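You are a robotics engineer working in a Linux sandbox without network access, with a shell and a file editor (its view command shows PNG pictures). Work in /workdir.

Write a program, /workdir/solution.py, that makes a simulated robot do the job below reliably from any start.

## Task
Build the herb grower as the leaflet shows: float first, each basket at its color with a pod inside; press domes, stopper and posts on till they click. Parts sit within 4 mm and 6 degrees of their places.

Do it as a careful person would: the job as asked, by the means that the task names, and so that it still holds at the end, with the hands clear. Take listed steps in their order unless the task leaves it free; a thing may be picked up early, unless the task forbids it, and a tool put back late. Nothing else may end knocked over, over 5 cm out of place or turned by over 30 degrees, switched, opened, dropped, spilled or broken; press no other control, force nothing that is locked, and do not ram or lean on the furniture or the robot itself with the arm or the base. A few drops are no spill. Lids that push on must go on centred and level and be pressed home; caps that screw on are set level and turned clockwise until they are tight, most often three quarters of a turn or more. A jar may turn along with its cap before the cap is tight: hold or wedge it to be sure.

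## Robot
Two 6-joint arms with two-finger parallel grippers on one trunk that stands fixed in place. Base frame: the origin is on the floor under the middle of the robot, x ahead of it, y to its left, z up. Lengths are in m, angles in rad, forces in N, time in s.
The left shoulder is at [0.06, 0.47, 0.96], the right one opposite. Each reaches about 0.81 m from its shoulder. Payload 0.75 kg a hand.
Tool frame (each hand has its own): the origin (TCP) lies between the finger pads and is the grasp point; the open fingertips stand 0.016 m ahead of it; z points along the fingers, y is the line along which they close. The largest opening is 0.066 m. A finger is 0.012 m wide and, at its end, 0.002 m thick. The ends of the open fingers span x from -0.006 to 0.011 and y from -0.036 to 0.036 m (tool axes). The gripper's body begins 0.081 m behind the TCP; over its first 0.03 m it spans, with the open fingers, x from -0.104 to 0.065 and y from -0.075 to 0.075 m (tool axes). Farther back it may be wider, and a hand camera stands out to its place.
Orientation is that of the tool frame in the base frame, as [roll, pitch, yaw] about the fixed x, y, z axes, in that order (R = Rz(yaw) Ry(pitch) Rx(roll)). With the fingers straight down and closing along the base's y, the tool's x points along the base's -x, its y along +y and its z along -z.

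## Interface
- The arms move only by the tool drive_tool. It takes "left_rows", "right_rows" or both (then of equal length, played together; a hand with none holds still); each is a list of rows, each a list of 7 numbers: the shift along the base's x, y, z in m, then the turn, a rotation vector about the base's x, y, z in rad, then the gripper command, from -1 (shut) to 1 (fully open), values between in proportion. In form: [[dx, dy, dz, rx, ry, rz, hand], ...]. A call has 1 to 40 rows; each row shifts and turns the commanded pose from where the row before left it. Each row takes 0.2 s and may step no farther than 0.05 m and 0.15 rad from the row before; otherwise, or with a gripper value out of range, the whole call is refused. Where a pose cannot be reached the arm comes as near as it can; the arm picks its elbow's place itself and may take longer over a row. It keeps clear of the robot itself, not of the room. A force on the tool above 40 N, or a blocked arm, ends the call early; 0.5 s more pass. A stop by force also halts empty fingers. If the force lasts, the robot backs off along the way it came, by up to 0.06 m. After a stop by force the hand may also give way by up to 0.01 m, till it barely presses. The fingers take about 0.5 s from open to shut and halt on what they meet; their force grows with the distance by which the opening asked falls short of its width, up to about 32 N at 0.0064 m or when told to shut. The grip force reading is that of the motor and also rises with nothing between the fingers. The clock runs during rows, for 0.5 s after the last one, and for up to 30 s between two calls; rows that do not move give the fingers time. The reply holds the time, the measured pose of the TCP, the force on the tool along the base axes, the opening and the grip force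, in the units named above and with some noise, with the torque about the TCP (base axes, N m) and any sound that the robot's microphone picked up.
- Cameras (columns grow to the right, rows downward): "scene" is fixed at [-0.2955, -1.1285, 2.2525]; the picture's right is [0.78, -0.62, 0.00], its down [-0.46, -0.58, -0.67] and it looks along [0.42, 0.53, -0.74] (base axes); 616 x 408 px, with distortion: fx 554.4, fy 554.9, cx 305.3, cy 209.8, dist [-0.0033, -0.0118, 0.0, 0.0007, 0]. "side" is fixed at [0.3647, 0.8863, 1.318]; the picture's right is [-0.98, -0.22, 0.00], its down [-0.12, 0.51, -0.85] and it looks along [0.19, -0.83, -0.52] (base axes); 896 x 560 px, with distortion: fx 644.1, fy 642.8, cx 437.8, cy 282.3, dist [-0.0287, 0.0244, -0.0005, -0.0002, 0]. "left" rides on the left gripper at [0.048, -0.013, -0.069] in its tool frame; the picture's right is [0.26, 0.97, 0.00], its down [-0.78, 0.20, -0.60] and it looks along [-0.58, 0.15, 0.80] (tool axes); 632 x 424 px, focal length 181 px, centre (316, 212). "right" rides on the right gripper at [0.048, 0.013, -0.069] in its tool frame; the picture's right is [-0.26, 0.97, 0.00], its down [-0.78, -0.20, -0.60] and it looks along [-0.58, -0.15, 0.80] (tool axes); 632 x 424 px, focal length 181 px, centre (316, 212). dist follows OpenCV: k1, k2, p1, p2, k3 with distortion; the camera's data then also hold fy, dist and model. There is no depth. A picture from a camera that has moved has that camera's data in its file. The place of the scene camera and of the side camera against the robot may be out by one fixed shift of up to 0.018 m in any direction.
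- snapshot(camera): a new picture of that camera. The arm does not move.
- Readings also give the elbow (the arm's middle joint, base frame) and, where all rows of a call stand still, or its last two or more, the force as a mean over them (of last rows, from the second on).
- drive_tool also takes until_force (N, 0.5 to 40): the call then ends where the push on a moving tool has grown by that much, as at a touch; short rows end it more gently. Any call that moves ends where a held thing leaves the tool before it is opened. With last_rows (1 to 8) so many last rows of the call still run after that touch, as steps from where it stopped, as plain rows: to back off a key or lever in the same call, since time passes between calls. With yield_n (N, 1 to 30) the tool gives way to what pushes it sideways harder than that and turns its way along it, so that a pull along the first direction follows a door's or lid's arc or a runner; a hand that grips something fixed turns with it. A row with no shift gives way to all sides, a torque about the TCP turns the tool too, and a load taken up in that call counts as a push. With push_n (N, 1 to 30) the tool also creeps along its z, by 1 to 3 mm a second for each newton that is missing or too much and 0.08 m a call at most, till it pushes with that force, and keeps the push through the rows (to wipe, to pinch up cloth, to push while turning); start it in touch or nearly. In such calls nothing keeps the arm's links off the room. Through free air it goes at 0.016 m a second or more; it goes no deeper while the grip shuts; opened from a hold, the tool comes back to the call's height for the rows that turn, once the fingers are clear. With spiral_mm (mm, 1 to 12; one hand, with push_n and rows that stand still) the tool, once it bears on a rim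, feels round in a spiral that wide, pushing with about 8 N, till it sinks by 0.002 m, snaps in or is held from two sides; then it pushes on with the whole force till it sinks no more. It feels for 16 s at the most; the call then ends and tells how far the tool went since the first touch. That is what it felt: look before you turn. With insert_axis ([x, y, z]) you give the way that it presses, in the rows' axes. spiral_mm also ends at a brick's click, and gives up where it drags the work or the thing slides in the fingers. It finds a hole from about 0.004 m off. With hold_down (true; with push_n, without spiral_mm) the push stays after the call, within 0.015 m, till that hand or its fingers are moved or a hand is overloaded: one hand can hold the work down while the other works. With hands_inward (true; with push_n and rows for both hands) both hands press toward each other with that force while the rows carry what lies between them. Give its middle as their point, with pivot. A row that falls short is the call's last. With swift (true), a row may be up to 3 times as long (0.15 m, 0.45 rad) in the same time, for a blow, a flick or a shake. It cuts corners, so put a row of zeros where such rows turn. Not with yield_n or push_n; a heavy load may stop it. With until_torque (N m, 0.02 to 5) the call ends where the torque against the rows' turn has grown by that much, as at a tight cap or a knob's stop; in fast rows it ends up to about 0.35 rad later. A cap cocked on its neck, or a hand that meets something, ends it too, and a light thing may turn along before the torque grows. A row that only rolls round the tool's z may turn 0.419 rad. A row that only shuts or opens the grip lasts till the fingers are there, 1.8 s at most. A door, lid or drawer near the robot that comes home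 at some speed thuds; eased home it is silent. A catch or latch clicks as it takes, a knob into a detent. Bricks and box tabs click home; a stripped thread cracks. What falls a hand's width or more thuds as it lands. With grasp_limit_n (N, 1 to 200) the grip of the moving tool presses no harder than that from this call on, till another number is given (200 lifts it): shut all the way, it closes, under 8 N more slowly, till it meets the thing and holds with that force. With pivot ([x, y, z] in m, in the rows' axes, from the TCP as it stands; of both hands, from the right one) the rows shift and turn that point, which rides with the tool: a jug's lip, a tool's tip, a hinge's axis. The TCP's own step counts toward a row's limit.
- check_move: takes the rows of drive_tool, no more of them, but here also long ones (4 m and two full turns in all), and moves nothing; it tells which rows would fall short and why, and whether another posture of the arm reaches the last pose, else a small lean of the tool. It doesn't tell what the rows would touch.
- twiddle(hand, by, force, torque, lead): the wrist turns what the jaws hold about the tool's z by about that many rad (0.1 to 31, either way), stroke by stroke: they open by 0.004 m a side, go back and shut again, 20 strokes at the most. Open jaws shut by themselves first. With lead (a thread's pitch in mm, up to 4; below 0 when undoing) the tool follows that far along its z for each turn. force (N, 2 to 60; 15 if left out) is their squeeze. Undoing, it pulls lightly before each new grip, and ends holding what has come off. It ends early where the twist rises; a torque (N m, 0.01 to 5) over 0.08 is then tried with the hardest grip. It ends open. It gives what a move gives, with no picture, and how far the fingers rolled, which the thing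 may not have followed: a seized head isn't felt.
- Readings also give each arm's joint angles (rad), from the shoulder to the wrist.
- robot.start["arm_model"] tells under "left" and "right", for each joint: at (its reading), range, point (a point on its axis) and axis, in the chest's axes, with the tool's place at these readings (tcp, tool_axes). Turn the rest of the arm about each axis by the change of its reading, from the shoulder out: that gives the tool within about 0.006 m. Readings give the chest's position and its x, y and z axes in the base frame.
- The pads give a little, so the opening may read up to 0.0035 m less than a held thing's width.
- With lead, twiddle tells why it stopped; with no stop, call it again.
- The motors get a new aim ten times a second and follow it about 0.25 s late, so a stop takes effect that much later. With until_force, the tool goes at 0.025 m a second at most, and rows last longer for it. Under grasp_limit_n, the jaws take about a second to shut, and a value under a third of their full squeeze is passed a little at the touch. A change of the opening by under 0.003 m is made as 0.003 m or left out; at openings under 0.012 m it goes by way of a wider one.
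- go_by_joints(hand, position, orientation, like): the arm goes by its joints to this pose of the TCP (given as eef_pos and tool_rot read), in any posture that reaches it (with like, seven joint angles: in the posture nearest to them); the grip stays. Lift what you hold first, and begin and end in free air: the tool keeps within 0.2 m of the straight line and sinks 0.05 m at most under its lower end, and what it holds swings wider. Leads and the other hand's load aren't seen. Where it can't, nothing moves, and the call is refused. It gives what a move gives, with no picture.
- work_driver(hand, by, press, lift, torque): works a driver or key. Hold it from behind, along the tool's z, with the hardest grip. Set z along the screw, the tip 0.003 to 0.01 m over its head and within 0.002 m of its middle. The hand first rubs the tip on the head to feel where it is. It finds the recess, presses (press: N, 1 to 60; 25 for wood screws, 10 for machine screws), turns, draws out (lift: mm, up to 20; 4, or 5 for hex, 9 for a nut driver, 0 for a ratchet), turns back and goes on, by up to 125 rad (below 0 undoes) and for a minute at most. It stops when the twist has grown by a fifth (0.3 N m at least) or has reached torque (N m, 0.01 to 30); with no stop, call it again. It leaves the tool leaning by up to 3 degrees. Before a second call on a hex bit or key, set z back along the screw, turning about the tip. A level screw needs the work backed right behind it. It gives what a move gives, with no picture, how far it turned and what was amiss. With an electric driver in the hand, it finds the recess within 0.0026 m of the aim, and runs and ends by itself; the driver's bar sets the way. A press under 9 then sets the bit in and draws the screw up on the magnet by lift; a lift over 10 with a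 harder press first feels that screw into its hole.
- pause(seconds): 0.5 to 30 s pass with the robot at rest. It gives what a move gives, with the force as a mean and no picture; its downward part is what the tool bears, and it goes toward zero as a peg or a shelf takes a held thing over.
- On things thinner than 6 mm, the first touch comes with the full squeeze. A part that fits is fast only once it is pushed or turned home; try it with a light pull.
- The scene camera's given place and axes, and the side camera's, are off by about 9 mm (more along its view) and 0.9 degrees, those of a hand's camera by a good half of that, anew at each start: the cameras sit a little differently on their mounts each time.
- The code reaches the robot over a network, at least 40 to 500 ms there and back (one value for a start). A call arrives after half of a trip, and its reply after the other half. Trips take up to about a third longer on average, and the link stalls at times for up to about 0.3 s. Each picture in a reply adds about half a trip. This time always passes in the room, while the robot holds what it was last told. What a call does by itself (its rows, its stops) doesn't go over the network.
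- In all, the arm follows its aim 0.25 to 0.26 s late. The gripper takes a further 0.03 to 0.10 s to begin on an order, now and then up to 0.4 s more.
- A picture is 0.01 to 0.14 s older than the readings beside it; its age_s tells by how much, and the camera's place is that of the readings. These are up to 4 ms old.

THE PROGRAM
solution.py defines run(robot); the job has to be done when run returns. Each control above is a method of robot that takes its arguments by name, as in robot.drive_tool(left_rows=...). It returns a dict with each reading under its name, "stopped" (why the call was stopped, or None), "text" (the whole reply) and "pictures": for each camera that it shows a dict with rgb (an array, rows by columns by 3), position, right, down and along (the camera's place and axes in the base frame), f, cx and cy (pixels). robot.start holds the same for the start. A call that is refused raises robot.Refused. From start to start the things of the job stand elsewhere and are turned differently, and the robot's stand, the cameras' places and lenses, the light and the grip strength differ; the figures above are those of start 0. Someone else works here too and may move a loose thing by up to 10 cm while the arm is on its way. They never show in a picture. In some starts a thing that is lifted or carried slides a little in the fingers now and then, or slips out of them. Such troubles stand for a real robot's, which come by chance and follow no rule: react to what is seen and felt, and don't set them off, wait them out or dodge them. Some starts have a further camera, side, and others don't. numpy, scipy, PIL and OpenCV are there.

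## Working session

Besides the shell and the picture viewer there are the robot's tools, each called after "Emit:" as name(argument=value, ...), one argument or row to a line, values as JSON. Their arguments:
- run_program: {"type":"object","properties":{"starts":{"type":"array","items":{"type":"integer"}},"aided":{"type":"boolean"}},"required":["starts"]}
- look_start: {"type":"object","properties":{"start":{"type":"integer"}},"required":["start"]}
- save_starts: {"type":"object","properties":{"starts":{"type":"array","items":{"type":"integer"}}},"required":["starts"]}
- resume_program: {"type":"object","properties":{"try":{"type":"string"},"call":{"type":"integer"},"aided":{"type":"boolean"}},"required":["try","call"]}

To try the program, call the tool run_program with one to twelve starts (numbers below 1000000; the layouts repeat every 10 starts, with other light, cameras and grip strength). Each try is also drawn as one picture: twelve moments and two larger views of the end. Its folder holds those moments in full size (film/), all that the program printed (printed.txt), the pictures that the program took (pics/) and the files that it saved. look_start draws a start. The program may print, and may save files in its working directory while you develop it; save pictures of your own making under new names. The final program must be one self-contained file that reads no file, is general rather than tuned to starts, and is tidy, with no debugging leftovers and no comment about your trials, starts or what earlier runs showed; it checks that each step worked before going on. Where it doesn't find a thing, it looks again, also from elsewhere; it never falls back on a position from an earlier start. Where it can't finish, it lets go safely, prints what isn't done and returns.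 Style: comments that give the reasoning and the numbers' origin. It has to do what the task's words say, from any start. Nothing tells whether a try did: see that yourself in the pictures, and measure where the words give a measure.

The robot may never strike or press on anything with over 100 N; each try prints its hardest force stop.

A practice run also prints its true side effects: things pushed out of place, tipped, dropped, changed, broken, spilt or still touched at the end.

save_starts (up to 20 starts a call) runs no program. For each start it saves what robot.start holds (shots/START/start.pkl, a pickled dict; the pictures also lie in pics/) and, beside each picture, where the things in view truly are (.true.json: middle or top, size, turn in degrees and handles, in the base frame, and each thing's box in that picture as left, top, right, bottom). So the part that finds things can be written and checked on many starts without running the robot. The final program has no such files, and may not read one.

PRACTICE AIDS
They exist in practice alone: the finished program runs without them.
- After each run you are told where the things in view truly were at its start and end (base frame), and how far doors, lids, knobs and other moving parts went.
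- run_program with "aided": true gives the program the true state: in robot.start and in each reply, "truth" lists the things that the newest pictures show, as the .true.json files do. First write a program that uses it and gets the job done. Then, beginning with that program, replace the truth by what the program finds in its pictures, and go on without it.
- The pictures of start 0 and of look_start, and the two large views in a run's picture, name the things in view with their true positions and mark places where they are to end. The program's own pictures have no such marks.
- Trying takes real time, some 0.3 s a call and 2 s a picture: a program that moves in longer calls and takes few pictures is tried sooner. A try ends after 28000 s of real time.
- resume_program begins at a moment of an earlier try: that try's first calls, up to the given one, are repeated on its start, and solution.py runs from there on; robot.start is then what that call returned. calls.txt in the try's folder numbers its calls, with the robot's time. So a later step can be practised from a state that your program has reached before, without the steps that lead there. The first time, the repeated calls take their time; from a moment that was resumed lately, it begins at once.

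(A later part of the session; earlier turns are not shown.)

View /workdir/v/a.png

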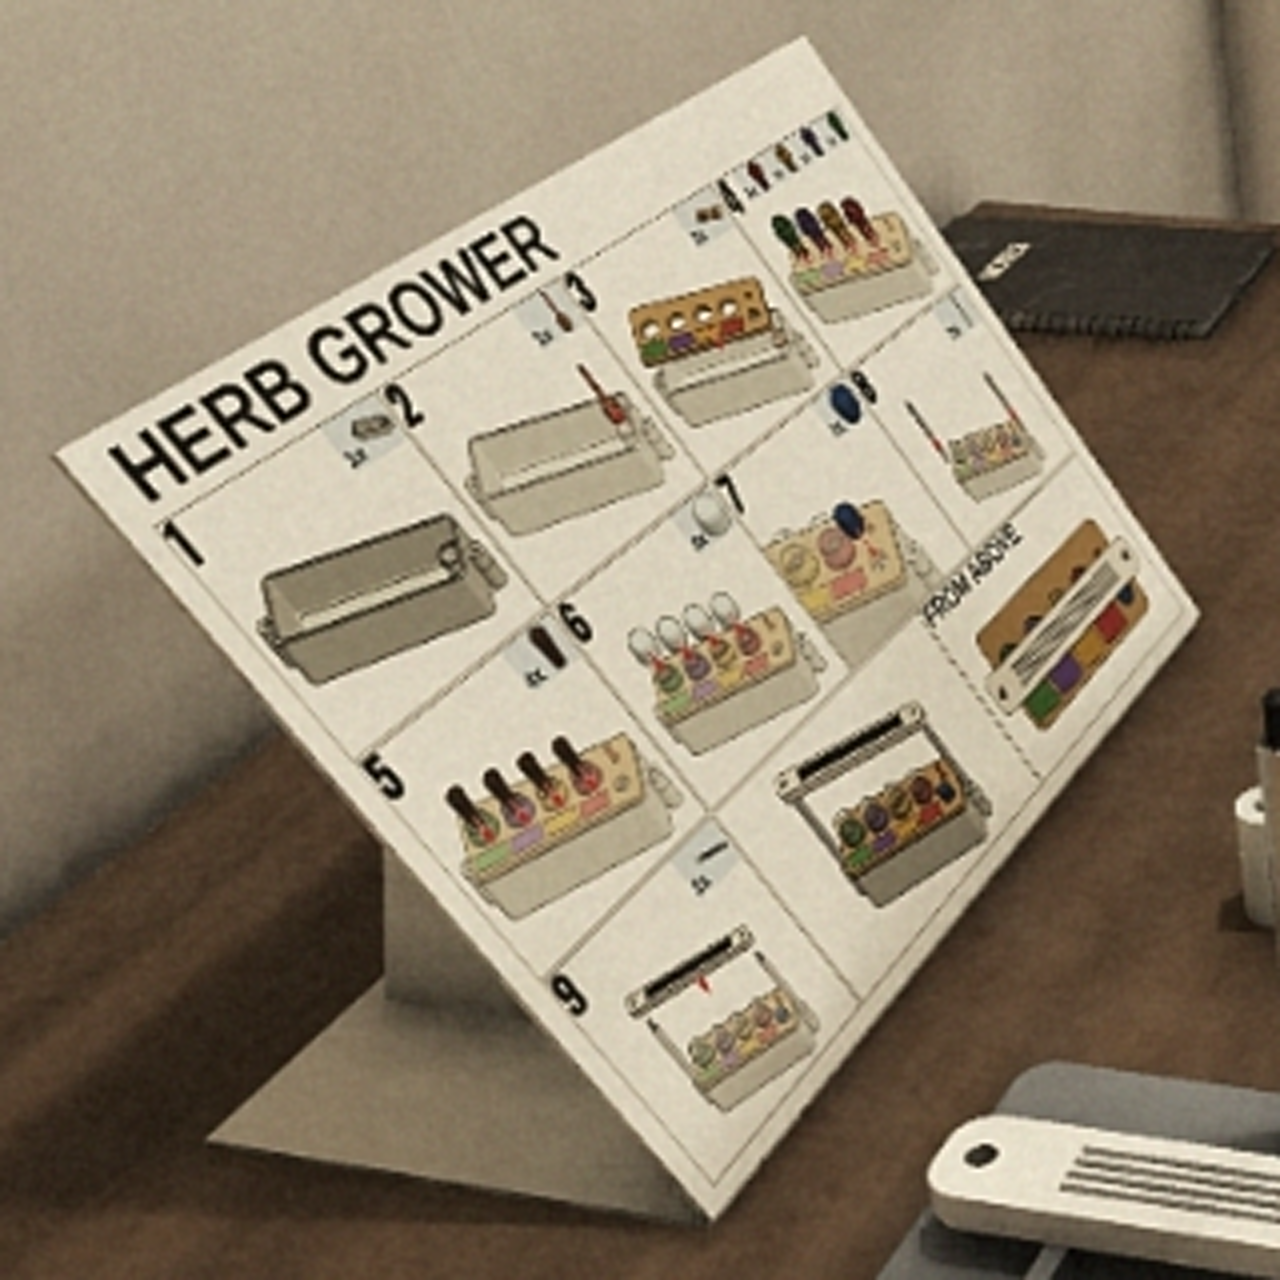

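View /workdir/v/b.png

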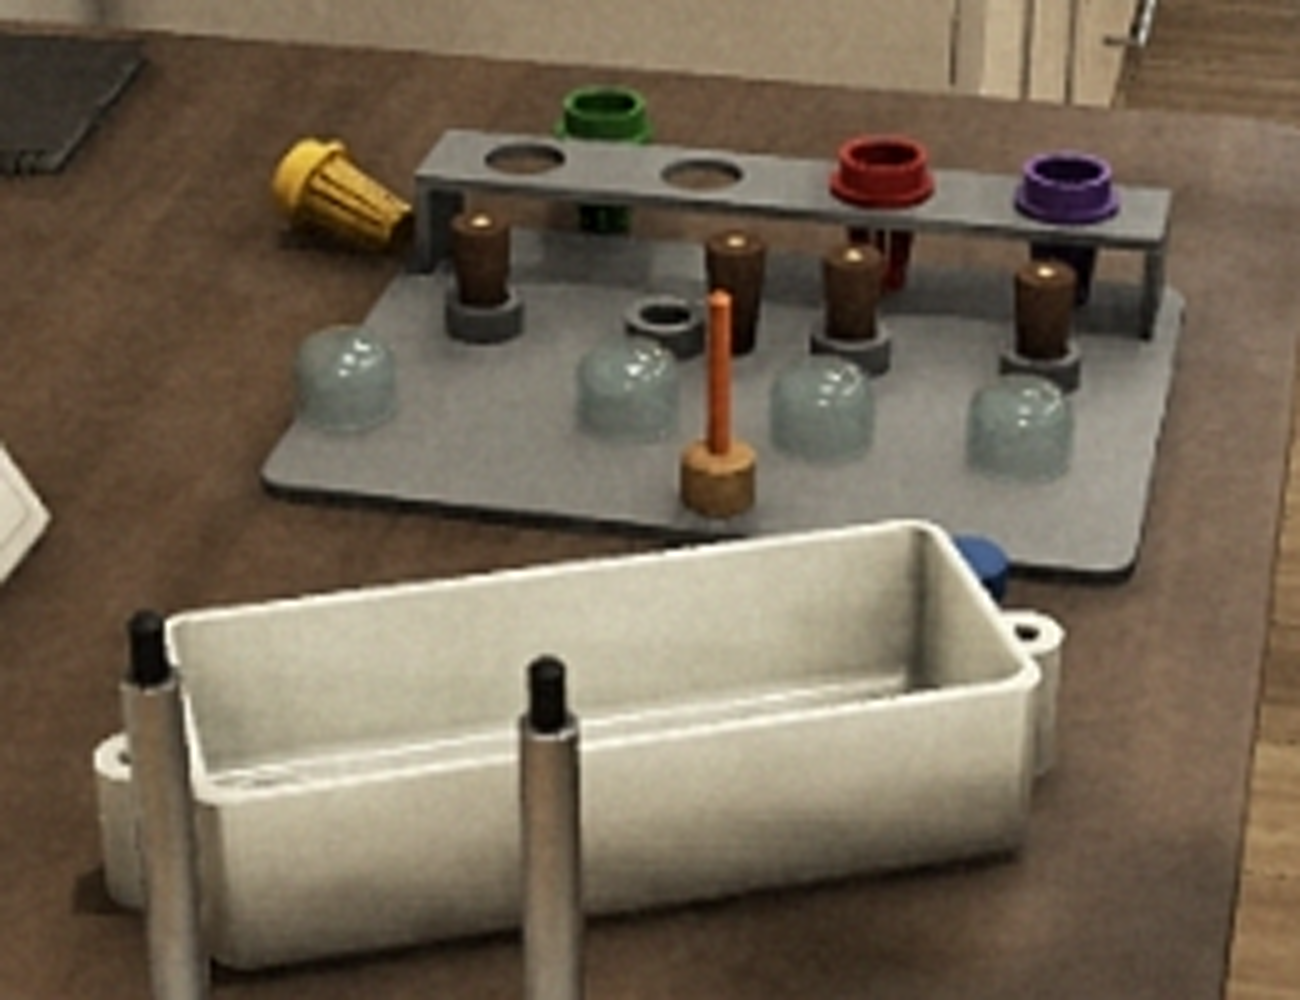

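View /workdir/v/c.png

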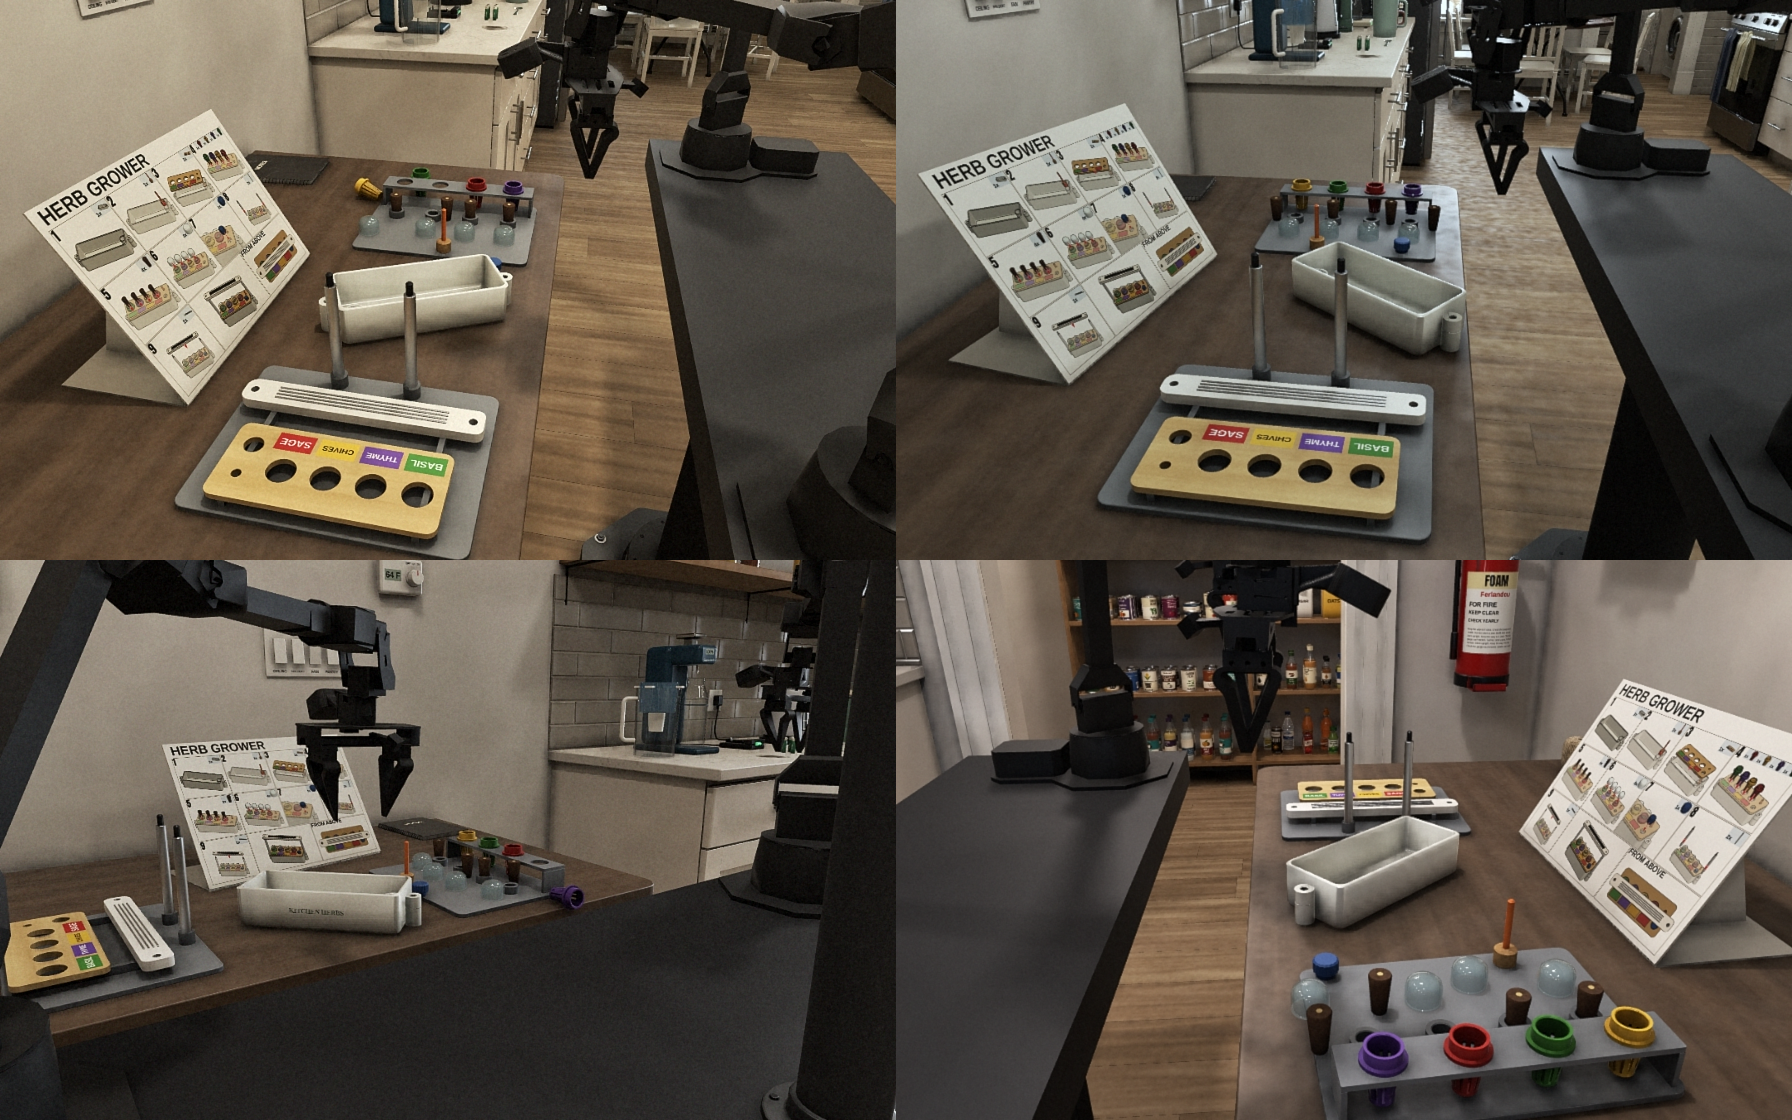

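View /workdir/v/d.png

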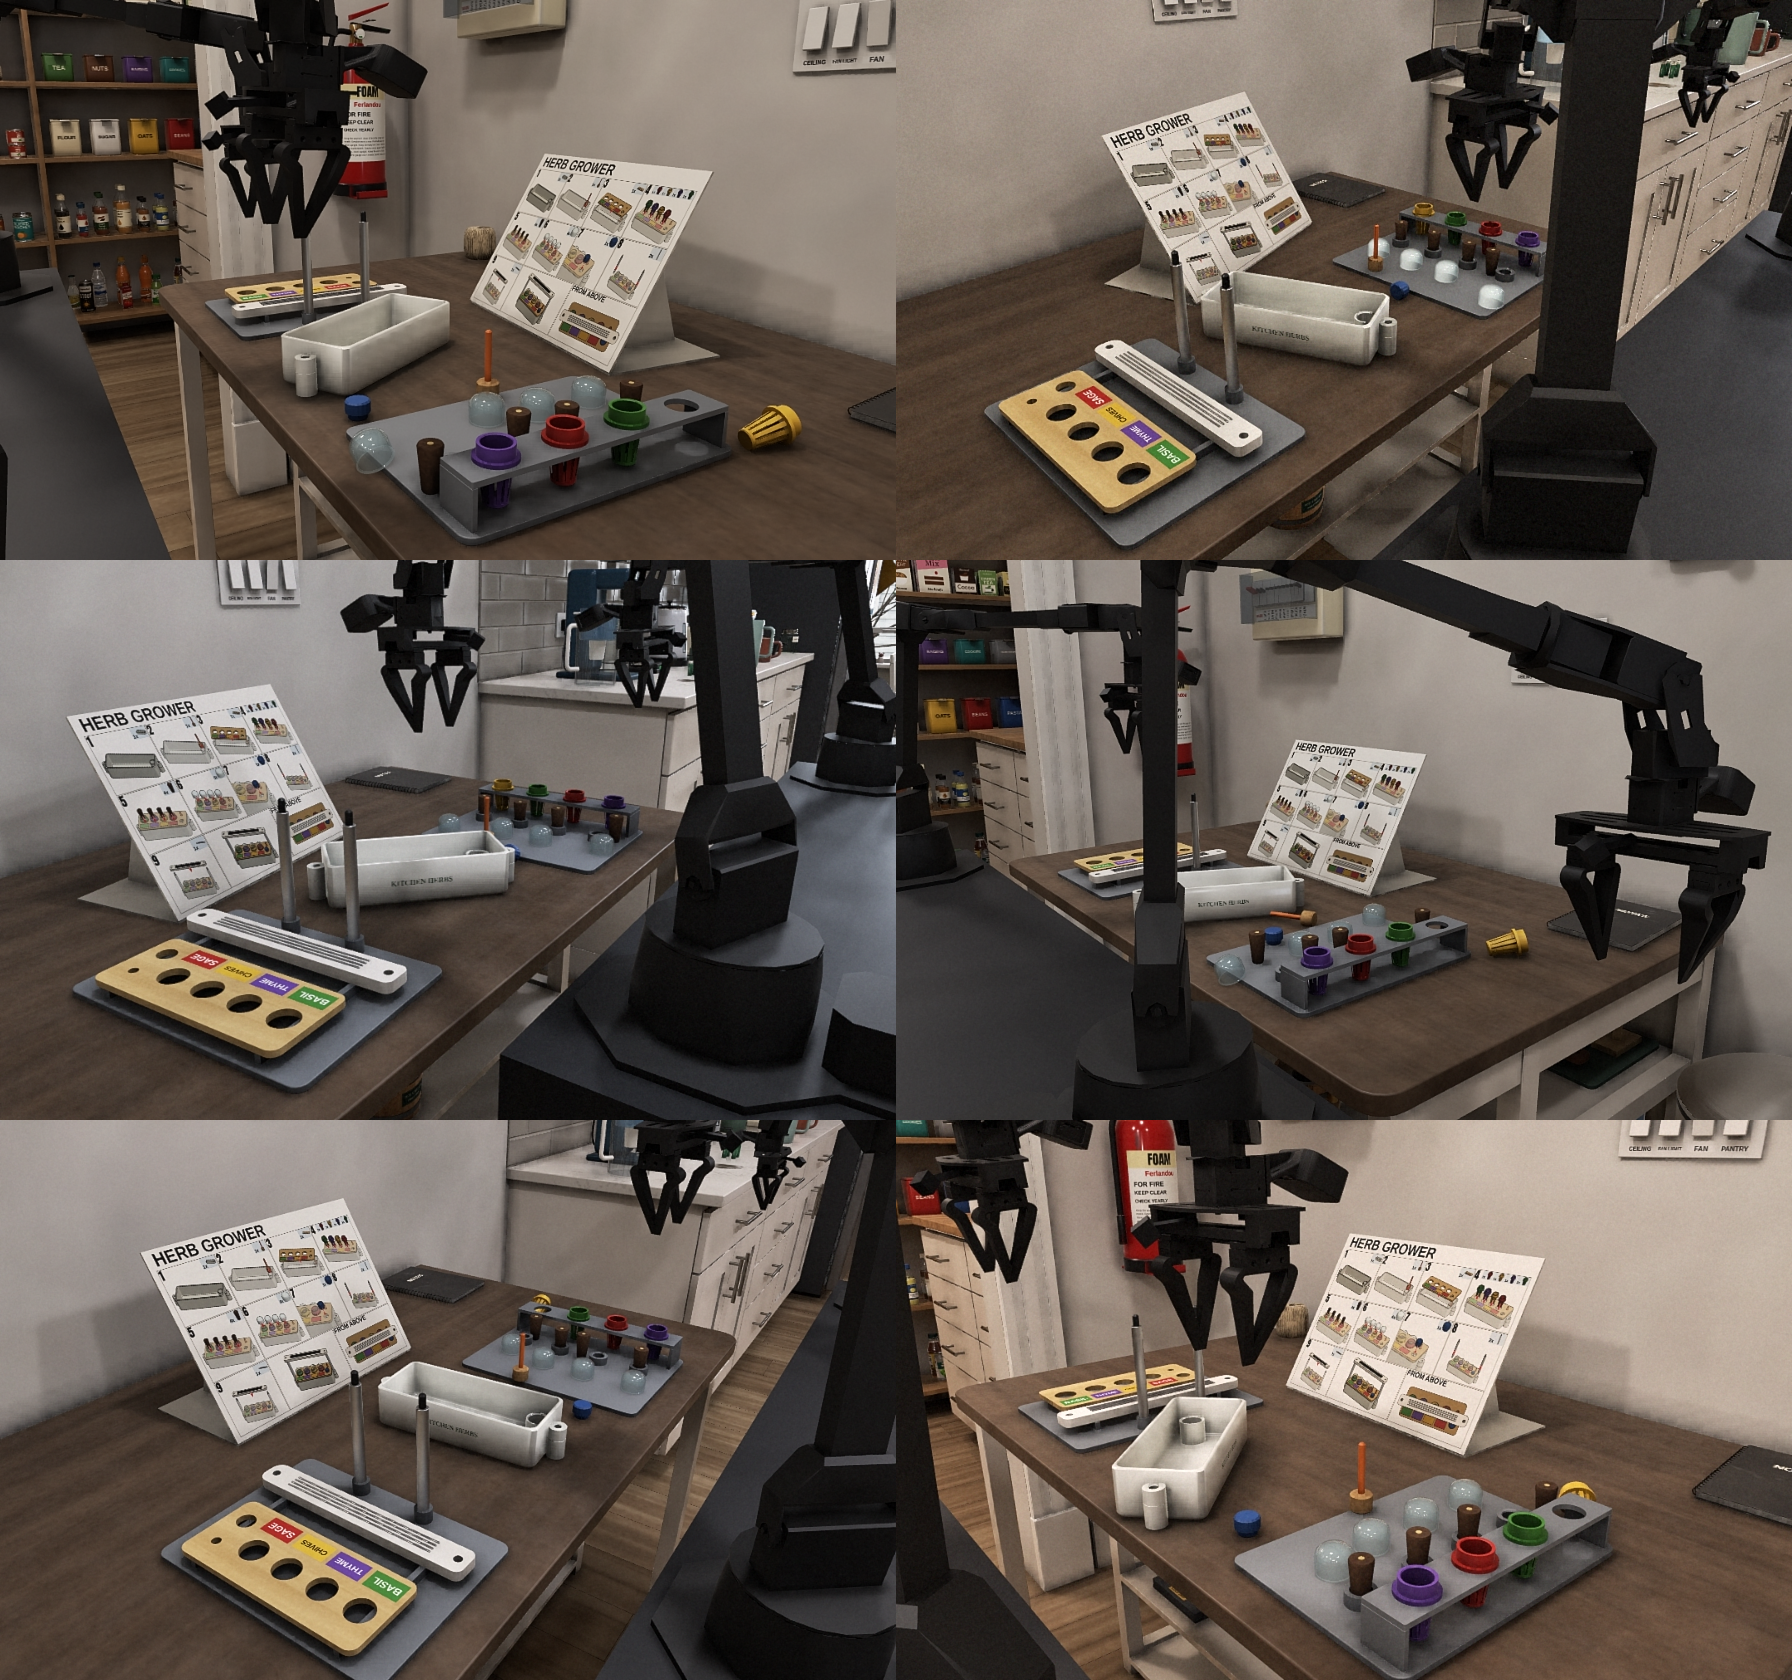

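```bash
cd /workdir; cat > tab.py <<'E'
import json,glob,sys,pickle
for i in [int(a) for a in sys.argv[1:]]:
    T={}
    for f in glob.glob(f'shots/{i}/pics/*.true.json'):
        for t in json.load(open(f))['things']:
            T[(t['name'],tuple(t['centre']))]=t
    d=pickle.load(open(f'shots/{i}/start.pkl','rb'))
    print('== start',i, d['left_eef_pos'],d['right_eef_pos'],list(d['pictures']), d['pictures']['scene']['position'])
    for k in sorted(T):
        t=T[k]; print('  ',t['name'].ljust(20),t['centre'],t['size'] if i==0 else '','yaw',t['yaw'],'tilt',t['tilt'],t['foot_top_z'],{a:b for a,b in t.items() if a not in('name','centre','size','yaw','tilt','foot_top_z','box')} or '')
E
python3 tab.py 0 1 2 3 4 5 6 7 8 9
```

```text
== start 0 [0.3336, 0.1166, 1.0376] [0.3006, -0.7393, 1.0979] ['scene', 'right', 'left', 'side'] [-0.2955 -1.1285  2.2525]
   green seed basket    [0.665, -0.387, 0.769] [0.043, 0.043, 0.058] yaw -19.0 tilt 0 [0.74, 0.798] 
   humidity dome        [0.457, -0.19, 0.764] [0.041, 0.041, 0.032] yaw -90.0 tilt 0 [0.748, 0.779] 
   humidity dome        [0.533, -0.19, 0.764] [0.041, 0.041, 0.032] yaw -90.0 tilt 0 [0.748, 0.779] 
   humidity dome        [0.609, -0.19, 0.764] [0.041, 0.041, 0.032] yaw -90.0 tilt 0 [0.748, 0.779] 
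   humidity dome        [0.719, -0.176, 0.764] [0.041, 0.041, 0.032] yaw 108.0 tilt 0 [0.748, 0.779] 
   lamp bar             [0.571, 0.33, 0.768] [0.31, 0.04, 0.016] yaw 0.0 tilt 0 [0.76, 0.775] 
   level float          [0.561, -0.13, 0.79] [0.027, 0.027, 0.085] yaw -98.0 tilt 0 [0.748, 0.833] 
   peat pod             [0.457, -0.257, 0.771] [0.025, 0.025, 0.047] yaw -90.0 tilt 0 [0.748, 0.795] 
   peat pod             [0.533, -0.257, 0.771] [0.025, 0.025, 0.047] yaw -90.0 tilt 0 [0.748, 0.795] 
   peat pod             [0.581, -0.26, 0.771] [0.025, 0.025, 0.047] yaw 80.0 tilt 0 [0.748, 0.795] 
   peat pod             [0.685, -0.257, 0.771] [0.025, 0.025, 0.047] yaw -90.0 tilt 0 [0.748, 0.795] 
   planting deck        [0.571, 0.437, 0.761] [0.26, 0.11, 0.014] yaw 0.0 tilt 0 [0.754, 0.768] 
   purple seed basket   [0.457, -0.327, 0.781] [0.043, 0.043, 0.058] yaw -90.0 tilt 0 [0.752, 0.81] 
   red seed basket      [0.533, -0.327, 0.781] [0.043, 0.043, 0.058] yaw -90.0 tilt 0 [0.752, 0.81] 
   stoneware trough     [0.559, 0.074, 0.773] [0.308, 0.11, 0.066] yaw 27.0 tilt 0 [0.74, 0.806] 
   yellow seed basket   [0.769, -0.345, 0.758] [0.043, 0.043, 0.058] yaw -129.0 tilt 77 [0.722, 0.794] 
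== start 1 [0.3412, 0.0876, 0.9699] [0.3517, -0.2253, 1.0596] ['scene', 'right', 'left', 'side'] [ 0.2411 -0.5477  1.5764]
   green seed basket    [0.609, -0.347, 0.781]  yaw -90.0 tilt 0 [0.752, 0.81] 
   humidity dome        [0.457, -0.21, 0.764]  yaw -90.0 tilt 0 [0.748, 0.779] 
   humidity dome        [0.533, -0.21, 0.764]  yaw -90.0 tilt 0 [0.748, 0.779] 
   humidity dome        [0.609, -0.21, 0.764]  yaw -90.0 tilt 0 [0.748, 0.779] 
   humidity dome        [0.685, -0.21, 0.764]  yaw -90.0 tilt 0 [0.748, 0.779] 
   lamp bar             [0.571, 0.33, 0.768]  yaw 0.0 tilt 0 [0.76, 0.775] 
   level float          [0.62, -0.147, 0.79]  yaw 109.0 tilt 0 [0.748, 0.833] 
   peat pod             [0.412, -0.271, 0.771]  yaw -2.0 tilt 0 [0.748, 0.795] 
   peat pod             [0.496, -0.291, 0.771]  yaw -178.0 tilt 0 [0.748, 0.795] 
   peat pod             [0.609, -0.277, 0.771]  yaw -90.0 tilt 0 [0.748, 0.795] 
   peat pod             [0.724, -0.28, 0.771]  yaw 167.0 tilt 0 [0.748, 0.795] 
   planting deck        [0.571, 0.437, 0.761]  yaw 0.0 tilt 0 [0.754, 0.768] 
   purple seed basket   [0.457, -0.347, 0.781]  yaw -90.0 tilt 0 [0.752, 0.81] 
   red seed basket      [0.533, -0.347, 0.781]  yaw -90.0 tilt 0 [0.752, 0.81] 
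   stoneware trough     [0.497, 0.064, 0.773]  yaw -37.0 tilt 0 [0.74, 0.806] 
   yellow seed basket   [0.685, -0.347, 0.781]  yaw -90.0 tilt 0 [0.752, 0.81] 
== start 2 [0.3476, 0.0563, 0.9694] [0.2657, -0.7678, 1.0147] ['scene', 'right', 'left', 'side'] [ 0.4447 -1.3319  1.7952]
   green seed basket    [0.659, -0.397, 0.781]  yaw -90.0 tilt 0 [0.752, 0.81] 
   humidity dome        [0.501, -0.282, 0.764]  yaw 17.0 tilt 0 [0.748, 0.779] 
   humidity dome        [0.583, -0.26, 0.764]  yaw -90.0 tilt 0 [0.748, 0.779] 
   humidity dome        [0.659, -0.26, 0.764]  yaw -90.0 tilt 0 [0.748, 0.779] 
   humidity dome        [0.736, -0.283, 0.764]  yaw -160.0 tilt 0 [0.748, 0.779] 
   lamp bar             [0.626, 0.282, 0.768]  yaw 1.0 tilt 0 [0.76, 0.775] 
   level float          [0.649, -0.194, 0.79]  yaw 100.0 tilt 0 [0.748, 0.833] 
   peat pod             [0.535, -0.359, 0.772]  yaw -82.0 tilt 2 [0.748, 0.796] 
   peat pod             [0.583, -0.327, 0.771]  yaw -90.0 tilt 0 [0.748, 0.795] 
   peat pod             [0.627, -0.319, 0.771]  yaw -7.0 tilt 0 [0.748, 0.795] 
   peat pod             [0.761, -0.341, 0.771]  yaw 155.0 tilt 0 [0.748, 0.795] 
   planting deck        [0.623, 0.389, 0.761]  yaw 1.0 tilt 0 [0.754, 0.768] 
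   purple seed basket   [0.418, -0.379, 0.754]  yaw 96.0 tilt 84 [0.721, 0.788] 
   red seed basket      [0.583, -0.397, 0.781]  yaw -90.0 tilt 0 [0.752, 0.81] 
   stoneware trough     [0.572, 0.001, 0.773]  yaw -133.0 tilt 0 [0.74, 0.806] 
   yellow seed basket   [0.735, -0.397, 0.781]  yaw -90.0 tilt 0 [0.752, 0.81] 
== start 3 [0.3063, 0.1763, 1.0972] [0.3329, -0.1162, 1.0527] ['scene', 'right', 'left', 'side'] [-0.1393  1.0958  1.5618]
   green seed basket    [0.587, -0.251, 0.781]  yaw -86.0 tilt 0 [0.752, 0.81] 
   humidity dome        [0.38, -0.122, 0.764]  yaw -41.0 tilt 0 [0.748, 0.779] 
   humidity dome        [0.502, -0.119, 0.764]  yaw -86.0 tilt 0 [0.748, 0.779] 
   humidity dome        [0.559, -0.093, 0.764]  yaw 167.0 tilt 0 [0.748, 0.779] 
   humidity dome        [0.653, -0.109, 0.764]  yaw -86.0 tilt 0 [0.748, 0.779] 
   lamp bar             [0.521, 0.43, 0.768]  yaw 0.0 tilt 0 [0.76, 0.775] 
   level float          [0.612, -0.057, 0.79]  yaw -86.0 tilt 0 [0.748, 0.833] 
   peat pod             [0.385, -0.19, 0.771]  yaw 175.0 tilt 0 [0.748, 0.795] 
   peat pod             [0.452, -0.134, 0.771]  yaw -7.0 tilt 0 [0.748, 0.795] 
   peat pod             [0.582, -0.181, 0.771]  yaw -86.0 tilt 0 [0.748, 0.795] 
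   peat pod             [0.658, -0.176, 0.771]  yaw -86.0 tilt 0 [0.748, 0.795] 
   planting deck        [0.521, 0.537, 0.761]  yaw 0.0 tilt 0 [0.754, 0.768] 
   purple seed basket   [0.436, -0.261, 0.781]  yaw -86.0 tilt 0 [0.752, 0.81] 
   red seed basket      [0.511, -0.256, 0.781]  yaw -86.0 tilt 0 [0.752, 0.81] 
   stoneware trough     [0.491, 0.167, 0.773]  yaw -140.0 tilt 0 [0.74, 0.806] 
   yellow seed basket   [0.663, -0.245, 0.781]  yaw -86.0 tilt 0 [0.752, 0.81] 
== start 4 [0.3859, 0.158, 0.9696] [0.3222, -0.1444, 1.0025] ['scene', 'right', 'left', 'side'] [0.4112 0.8619 1.5584]
   green seed basket    [0.609, -0.247, 0.781]  yaw -90.0 tilt 0 [0.752, 0.81] 
   humidity dome        [0.4, -0.114, 0.762]  yaw -161.0 tilt 23 [0.738, 0.787] 
   humidity dome        [0.553, -0.092, 0.764]  yaw 6.0 tilt 0 [0.748, 0.779] 
   humidity dome        [0.609, -0.11, 0.764]  yaw -90.0 tilt 0 [0.748, 0.779] 
   humidity dome        [0.685, -0.11, 0.764]  yaw -90.0 tilt 0 [0.748, 0.779] 
   lamp bar             [0.571, 0.43, 0.768]  yaw 0.0 tilt 0 [0.76, 0.775] 
   level float          [0.591, -0.038, 0.79]  yaw -111.0 tilt 0 [0.748, 0.833] 
   peat pod             [0.422, -0.195, 0.771]  yaw 45.0 tilt 0 [0.748, 0.795] 
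   peat pod             [0.533, -0.177, 0.771]  yaw -90.0 tilt 0 [0.748, 0.795] 
   peat pod             [0.585, -0.188, 0.771]  yaw -7.0 tilt 0 [0.748, 0.795] 
   peat pod             [0.685, -0.177, 0.771]  yaw -90.0 tilt 0 [0.748, 0.795] 
   planting deck        [0.571, 0.537, 0.761]  yaw 0.0 tilt 0 [0.754, 0.768] 
   purple seed basket   [0.457, -0.247, 0.781]  yaw -90.0 tilt 0 [0.752, 0.81] 
   red seed basket      [0.533, -0.247, 0.781]  yaw -90.0 tilt 0 [0.752, 0.81] 
   stoneware trough     [0.538, 0.169, 0.773]  yaw -151.0 tilt 0 [0.74, 0.806] 
   yellow seed basket   [0.78, -0.281, 0.757]  yaw -113.0 tilt 77 [0.721, 0.793] 
== start 5 [0.3197, 0.15, 1.029] [0.3466, -0.6896, 0.9675] ['scene', 'right', 'left', 'side'] [ 0.2729 -0.8379  1.6566]
   green seed basket    [0.613, -0.252, 0.781]  yaw -90.0 tilt 0 [0.752, 0.81] 
   humidity dome        [0.427, -0.083, 0.764]  yaw -67.0 tilt 0 [0.748, 0.779] 
   humidity dome        [0.536, -0.115, 0.764]  yaw -90.0 tilt 0 [0.748, 0.779] 
   humidity dome        [0.612, -0.115, 0.764]  yaw -90.0 tilt 0 [0.748, 0.779] 
   humidity dome        [0.688, -0.115, 0.764]  yaw -90.0 tilt 0 [0.748, 0.779] 
   lamp bar             [0.571, 0.43, 0.768]  yaw 0.0 tilt 0 [0.76, 0.775] 
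   level float          [0.65, -0.06, 0.79]  yaw -90.0 tilt 0 [0.748, 0.833] 
   peat pod             [0.488, -0.181, 0.771]  yaw 48.0 tilt 0 [0.748, 0.795] 
   peat pod             [0.537, -0.182, 0.771]  yaw -90.0 tilt 0 [0.748, 0.795] 
   peat pod             [0.613, -0.182, 0.771]  yaw -90.0 tilt 0 [0.748, 0.795] 
   peat pod             [0.689, -0.182, 0.771]  yaw -90.0 tilt 0 [0.748, 0.795] 
   planting deck        [0.571, 0.537, 0.761]  yaw 0.0 tilt 0 [0.754, 0.768] 
   purple seed basket   [0.461, -0.252, 0.781]  yaw -90.0 tilt 0 [0.752, 0.81] 
   red seed basket      [0.537, -0.252, 0.781]  yaw -90.0 tilt 0 [0.752, 0.81] 
   stoneware trough     [0.591, 0.194, 0.773]  yaw -157.0 tilt 0 [0.74, 0.806] 
   yellow seed basket   [0.689, -0.252, 0.781]  yaw -90.0 tilt 0 [0.752, 0.81] 
== start 6 [0.4426, 0.3081, 1.0185] [0.3371, -0.1019, 1.0075] ['scene', 'right', 'left', 'side'] [ 0.3403 -0.5786  1.4335]
   green seed basket    [0.563, -0.203, 0.781]  yaw -89.0 tilt 0 [0.752, 0.81] 
   humidity dome        [0.38, -0.08, 0.764]  yaw -129.0 tilt 0 [0.748, 0.779] 
   humidity dome        [0.485, -0.067, 0.764]  yaw -89.0 tilt 0 [0.748, 0.779] 
   humidity dome        [0.561, -0.066, 0.764]  yaw -89.0 tilt 0 [0.748, 0.779] 
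   humidity dome        [0.653, -0.034, 0.764]  yaw 32.0 tilt 0 [0.748, 0.779] 
   lamp bar             [0.528, 0.482, 0.768]  yaw 4.0 tilt 0 [0.76, 0.775] 
   level float          [0.558, -0.005, 0.79]  yaw 153.0 tilt 0 [0.748, 0.833] 
   peat pod             [0.383, -0.147, 0.771]  yaw 168.0 tilt 0 [0.748, 0.795] 
   peat pod             [0.486, -0.134, 0.771]  yaw -89.0 tilt 0 [0.748, 0.795] 
   peat pod             [0.562, -0.133, 0.771]  yaw -89.0 tilt 0 [0.748, 0.795] 
   peat pod             [0.638, -0.132, 0.771]  yaw -89.0 tilt 0 [0.748, 0.795] 
   planting deck        [0.52, 0.589, 0.761]  yaw 4.0 tilt 0 [0.754, 0.768] 
   purple seed basket   [0.411, -0.205, 0.781]  yaw -89.0 tilt 0 [0.752, 0.81] 
   red seed basket      [0.487, -0.204, 0.781]  yaw -89.0 tilt 0 [0.752, 0.81] 
   stoneware trough     [0.551, 0.208, 0.773]  yaw -132.0 tilt 0 [0.74, 0.806] 
   yellow seed basket   [0.639, -0.202, 0.781]  yaw -89.0 tilt 0 [0.752, 0.81] 
== start 7 [0.3623, 0.2082, 1.0513] [0.3686, -0.6575, 0.9602] ['scene', 'right', 'left', 'side'] [0.1342 1.2578 1.6359]
   green seed basket    [0.559, -0.202, 0.781]  yaw -90.0 tilt 0 [0.752, 0.81] 
   humidity dome        [0.349, -0.073, 0.762]  yaw -15.0 tilt 20 [0.738, 0.785] 
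   humidity dome        [0.484, -0.065, 0.764]  yaw -90.0 tilt 0 [0.748, 0.779] 
   humidity dome        [0.56, -0.065, 0.764]  yaw -90.0 tilt 0 [0.748, 0.779] 
   humidity dome        [0.661, -0.036, 0.764]  yaw -170.0 tilt 0 [0.748, 0.779] 
   lamp bar             [0.524, 0.481, 0.768]  yaw 1.0 tilt 0 [0.76, 0.775] 
   level float          [0.562, 0.067, 0.753]  yaw 27.0 tilt 90 [0.734, 0.772] 
   peat pod             [0.409, -0.056, 0.771]  yaw 96.0 tilt 0 [0.748, 0.795] 
   peat pod             [0.457, -0.121, 0.771]  yaw 44.0 tilt 0 [0.748, 0.795] 
   peat pod             [0.511, -0.125, 0.771]  yaw -130.0 tilt 0 [0.748, 0.795] 
   peat pod             [0.668, -0.141, 0.771]  yaw -116.0 tilt 0 [0.748, 0.795] 
   planting deck        [0.522, 0.588, 0.761]  yaw 1.0 tilt 0 [0.754, 0.768] 
   purple seed basket   [0.407, -0.201, 0.781]  yaw -90.0 tilt 0 [0.752, 0.81] 
   red seed basket      [0.483, -0.202, 0.781]  yaw -90.0 tilt 0 [0.752, 0.81] 
   stoneware trough     [0.502, 0.202, 0.773]  yaw -26.0 tilt 0 [0.74, 0.806] 
   yellow seed basket   [0.727, -0.263, 0.757]  yaw -116.0 tilt 77 [0.721, 0.793] 
== start 8 [0.31, 0.1702, 1.0964] [0.3617, -0.668, 0.9596] ['scene', 'right', 'left', 'side'] [-0.086  -0.637   1.6818]
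   green seed basket    [0.559, -0.197, 0.781]  yaw -90.0 tilt 0 [0.752, 0.81] 
   humidity dome        [0.393, -0.064, 0.764]  yaw 32.0 tilt 0 [0.748, 0.779] 
   humidity dome        [0.483, -0.06, 0.764]  yaw -90.0 tilt 0 [0.748, 0.779] 
   humidity dome        [0.559, -0.06, 0.764]  yaw -90.0 tilt 0 [0.748, 0.779] 
   humidity dome        [0.634, -0.08, 0.764]  yaw 19.0 tilt 0 [0.748, 0.779] 
   lamp bar             [0.521, 0.48, 0.768]  yaw 0.0 tilt 0 [0.76, 0.775] 
   level float          [0.564, 0.014, 0.79]  yaw -10.0 tilt 0 [0.748, 0.833] 
   peat pod             [0.407, -0.127, 0.771]  yaw -90.0 tilt 0 [0.748, 0.795] 
   peat pod             [0.516, -0.128, 0.771]  yaw -79.0 tilt 0 [0.748, 0.795] 
   peat pod             [0.559, -0.127, 0.771]  yaw -90.0 tilt 0 [0.748, 0.795] 
   peat pod             [0.626, -0.154, 0.771]  yaw 151.0 tilt 0 [0.748, 0.795] 
   planting deck        [0.521, 0.587, 0.761]  yaw 0.0 tilt 0 [0.754, 0.768] 
   purple seed basket   [0.407, -0.197, 0.781]  yaw -90.0 tilt 0 [0.752, 0.81] 
   red seed basket      [0.483, -0.197, 0.781]  yaw -90.0 tilt 0 [0.752, 0.81] 
   stoneware trough     [0.55, 0.199, 0.773]  yaw -175.0 tilt 0 [0.74, 0.806] 
   yellow seed basket   [0.686, -0.279, 0.758]  yaw 5.0 tilt 77 [0.725, 0.791] 
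== start 9 [0.2793, 0.0718, 1.0467] [0.3442, -0.2362, 1.0131] ['scene', 'right', 'left', 'side'] [0.3014 0.5998 1.6516]
   green seed basket    [0.602, -0.355, 0.781]  yaw -91.0 tilt 0 [0.752, 0.81] 
   humidity dome        [0.467, -0.226, 0.764]  yaw 161.0 tilt 0 [0.748, 0.779] 
   humidity dome        [0.529, -0.216, 0.764]  yaw -91.0 tilt 0 [0.748, 0.779] 
   humidity dome        [0.605, -0.218, 0.764]  yaw -91.0 tilt 0 [0.748, 0.779] 
   humidity dome        [0.681, -0.219, 0.764]  yaw -91.0 tilt 0 [0.748, 0.779] 
   lamp bar             [0.571, 0.33, 0.768]  yaw 0.0 tilt 0 [0.76, 0.775] 
   level float          [0.581, -0.145, 0.79]  yaw -80.0 tilt 0 [0.748, 0.833] 
   peat pod             [0.451, -0.282, 0.771]  yaw -91.0 tilt 0 [0.748, 0.795] 
   peat pod             [0.527, -0.283, 0.771]  yaw -91.0 tilt 0 [0.748, 0.795] 
   peat pod             [0.603, -0.285, 0.771]  yaw -91.0 tilt 0 [0.748, 0.795] 
   peat pod             [0.714, -0.306, 0.771]  yaw 128.0 tilt 0 [0.748, 0.795] 
   planting deck        [0.571, 0.437, 0.761]  yaw 0.0 tilt 0 [0.754, 0.768] 
   purple seed basket   [0.45, -0.352, 0.781]  yaw -91.0 tilt 0 [0.752, 0.81] 
   red seed basket      [0.526, -0.353, 0.781]  yaw -91.0 tilt 0 [0.752, 0.81] 
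   stoneware trough     [0.489, 0.088, 0.773]  yaw 44.0 tilt 0 [0.74, 0.806] 
   yellow seed basket   [0.756, -0.324, 0.758]  yaw 139.0 tilt 77 [0.723, 0.793] 
```

```bash
cd /workdir; python3 tab.py 10 11 12 17 | head -80; python3 -c "
import cv2, numpy as np
ims=[cv2.imread(f'shots/{i}/pics/000_scene.png') for i in range(12)]
print([i.shape for i in ims])
cv2.imwrite('v/c.png',np.vstack([np.hstack(ims[k:k+3]) for k in range(0,12,3)]))
ims=[cv2.imread(f'shots/{i}/pics/000_left.png') for i in range(6)]
cv2.imwrite('v/d.png',np.vstack([np.hstack(ims[k:k+3]) for k in range(0,6,3)]))
"
```

```text
== start 10 [0.2659, 0.1144, 1.0732] [0.3015, -0.7404, 1.0418] ['scene', 'right', 'left', 'side'] [0.3862 0.7953 1.5004]
   green seed basket    [0.665, -0.387, 0.769]  yaw -19.0 tilt 0 [0.74, 0.798] 
   humidity dome        [0.457, -0.19, 0.764]  yaw -90.0 tilt 0 [0.748, 0.779] 
   humidity dome        [0.533, -0.19, 0.764]  yaw -90.0 tilt 0 [0.748, 0.779] 
   humidity dome        [0.609, -0.19, 0.764]  yaw -90.0 tilt 0 [0.748, 0.779] 
   humidity dome        [0.719, -0.176, 0.764]  yaw 108.0 tilt 0 [0.748, 0.779] 
   lamp bar             [0.571, 0.33, 0.768]  yaw 0.0 tilt 0 [0.76, 0.775] 
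   level float          [0.561, -0.13, 0.79]  yaw -98.0 tilt 0 [0.748, 0.833] 
   peat pod             [0.457, -0.257, 0.771]  yaw -90.0 tilt 0 [0.748, 0.795] 
   peat pod             [0.533, -0.257, 0.771]  yaw -90.0 tilt 0 [0.748, 0.795] 
   peat pod             [0.581, -0.26, 0.771]  yaw 80.0 tilt 0 [0.748, 0.795] 
   peat pod             [0.685, -0.257, 0.771]  yaw -90.0 tilt 0 [0.748, 0.795] 
   planting deck        [0.571, 0.437, 0.761]  yaw 0.0 tilt 0 [0.754, 0.768] 
   purple seed basket   [0.457, -0.327, 0.781]  yaw -90.0 tilt 0 [0.752, 0.81] 
   red seed basket      [0.533, -0.327, 0.781]  yaw -90.0 tilt 0 [0.752, 0.81] 
   stoneware trough     [0.559, 0.074, 0.773]  yaw 27.0 tilt 0 [0.74, 0.806] 
   yellow seed basket   [0.769, -0.345, 0.758]  yaw -129.0 tilt 77 [0.722, 0.794] 
== start 11 [0.3326, 0.118, 1.0136] [0.2943, -0.7467, 1.031] ['scene', 'right', 'left', 'side'] [-0.4511 -0.9507  1.634 ]
   green seed basket    [0.609, -0.347, 0.781]  yaw -90.0 tilt 0 [0.752, 0.81] 
   humidity dome        [0.457, -0.21, 0.764]  yaw -90.0 tilt 0 [0.748, 0.779] 
   humidity dome        [0.533, -0.21, 0.764]  yaw -90.0 tilt 0 [0.748, 0.779] 
   humidity dome        [0.609, -0.21, 0.764]  yaw -90.0 tilt 0 [0.748, 0.779] 
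   humidity dome        [0.685, -0.21, 0.764]  yaw -90.0 tilt 0 [0.748, 0.779] 
   lamp bar             [0.571, 0.33, 0.768]  yaw 0.0 tilt 0 [0.76, 0.775] 
   level float          [0.62, -0.147, 0.79]  yaw 109.0 tilt 0 [0.748, 0.833] 
   peat pod             [0.412, -0.271, 0.771]  yaw -2.0 tilt 0 [0.748, 0.795] 
   peat pod             [0.496, -0.291, 0.771]  yaw -178.0 tilt 0 [0.748, 0.795] 
   peat pod             [0.609, -0.277, 0.771]  yaw -90.0 tilt 0 [0.748, 0.795] 
   peat pod             [0.724, -0.28, 0.771]  yaw 168.0 tilt 0 [0.748, 0.795] 
   planting deck        [0.571, 0.437, 0.761]  yaw 0.0 tilt 0 [0.754, 0.768] 
   purple seed basket   [0.457, -0.347, 0.781]  yaw -90.0 tilt 0 [0.752, 0.81] 
   red seed basket      [0.533, -0.347, 0.781]  yaw -90.0 tilt 0 [0.752, 0.81] 
   stoneware trough     [0.497, 0.065, 0.773]  yaw -37.0 tilt 0 [0.74, 0.806] 
   yellow seed basket   [0.685, -0.347, 0.781]  yaw -90.0 tilt 0 [0.752, 0.81] 
== start 12 [0.3419, 0.086, 1.0094] [0.3146, -0.275, 1.0687] ['scene', 'right', 'left', 'side'] [-0.018   0.4887  1.9747]
   green seed basket    [0.659, -0.397, 0.781]  yaw -90.0 tilt 0 [0.752, 0.81] 
   humidity dome        [0.501, -0.282, 0.764]  yaw 17.0 tilt 0 [0.748, 0.779] 
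   humidity dome        [0.583, -0.26, 0.764]  yaw -90.0 tilt 0 [0.748, 0.779] 
   humidity dome        [0.659, -0.26, 0.764]  yaw -90.0 tilt 0 [0.748, 0.779] 
   humidity dome        [0.736, -0.283, 0.764]  yaw -160.0 tilt 0 [0.748, 0.779] 
   lamp bar             [0.626, 0.282, 0.768]  yaw 1.0 tilt 0 [0.76, 0.775] 
   level float          [0.649, -0.194, 0.79]  yaw 100.0 tilt 0 [0.748, 0.833] 
   peat pod             [0.535, -0.359, 0.772]  yaw -82.0 tilt 2 [0.748, 0.796] 
   peat pod             [0.583, -0.327, 0.771]  yaw -90.0 tilt 0 [0.748, 0.795] 
   peat pod             [0.627, -0.319, 0.771]  yaw -7.0 tilt 0 [0.748, 0.795] 
   peat pod             [0.761, -0.341, 0.771]  yaw 155.0 tilt 0 [0.748, 0.795] 
   planting deck        [0.623, 0.389, 0.761]  yaw 1.0 tilt 0 [0.754, 0.768] 
   purple seed basket   [0.418, -0.379, 0.754]  yaw 96.0 tilt 84 [0.721, 0.788] 
   red seed basket      [0.583, -0.397, 0.781]  yaw -90.0 tilt 0 [0.752, 0.81] 
   stoneware trough     [0.572, 0.001, 0.773]  yaw -133.0 tilt 0 [0.74, 0.806] 
   yellow seed basket   [0.735, -0.397, 0.781]  yaw -90.0 tilt 0 [0.752, 0.81] 
== start 17 [0.3509, 0.2268, 1.0811] [0.3683, -0.6575, 0.9594] ['scene', 'right', 'left', 'side'] [-0.0024 -0.5391  1.8273]
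   green seed basket    [0.559, -0.202, 0.781]  yaw -90.0 tilt 0 [0.752, 0.81] 
   humidity dome        [0.349, -0.073, 0.762]  yaw -15.0 tilt 20 [0.738, 0.785] 
   humidity dome        [0.484, -0.065, 0.764]  yaw -90.0 tilt 0 [0.748, 0.779] 
   humidity dome        [0.56, -0.065, 0.764]  yaw -90.0 tilt 0 [0.748, 0.779] 
   humidity dome        [0.661, -0.036, 0.764]  yaw -170.0 tilt 0 [0.748, 0.779] 
   lamp bar             [0.524, 0.481, 0.768]  yaw 1.0 tilt 0 [0.76, 0.775] 
   level float          [0.562, 0.067, 0.753]  yaw 27.0 tilt 90 [0.734, 0.772] 
   peat pod             [0.409, -0.056, 0.771]  yaw 96.0 tilt 0 [0.748, 0.795] 
   peat pod             [0.457, -0.121, 0.771]  yaw 44.0 tilt 0 [0.748, 0.795] 
   peat pod             [0.511, -0.125, 0.771]  yaw -130.0 tilt 0 [0.748, 0.795] 
   peat pod             [0.668, -0.141, 0.771]  yaw -116.0 tilt 0 [0.748, 0.795] 
   planting deck        [0.522, 0.588, 0.761]  yaw 1.0 tilt 0 [0.754, 0.768] 
   purple seed basket   [0.407, -0.201, 0.781]  yaw -90.0 tilt 0 [0.752, 0.81] 
   red seed basket      [0.483, -0.202, 0.781]  yaw -90.0 tilt 0 [0.752, 0.81] 
   stoneware trough     [0.502, 0.202, 0.773]  yaw -26.0 tilt 0 [0.74, 0.806] 
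   yellow seed basket   [0.727, -0.263, 0.757]  yaw -116.0 tilt 77 [0.721, 0.793] 
[(408, 616, 3), (408, 616, 3), (408, 616, 3), (408, 616, 3), (408, 616, 3), (408, 616, 3), (408, 616, 3), (408, 616, 3), (408, 616, 3), (408, 616, 3), (408, 616, 3), (408, 616, 3)]
```

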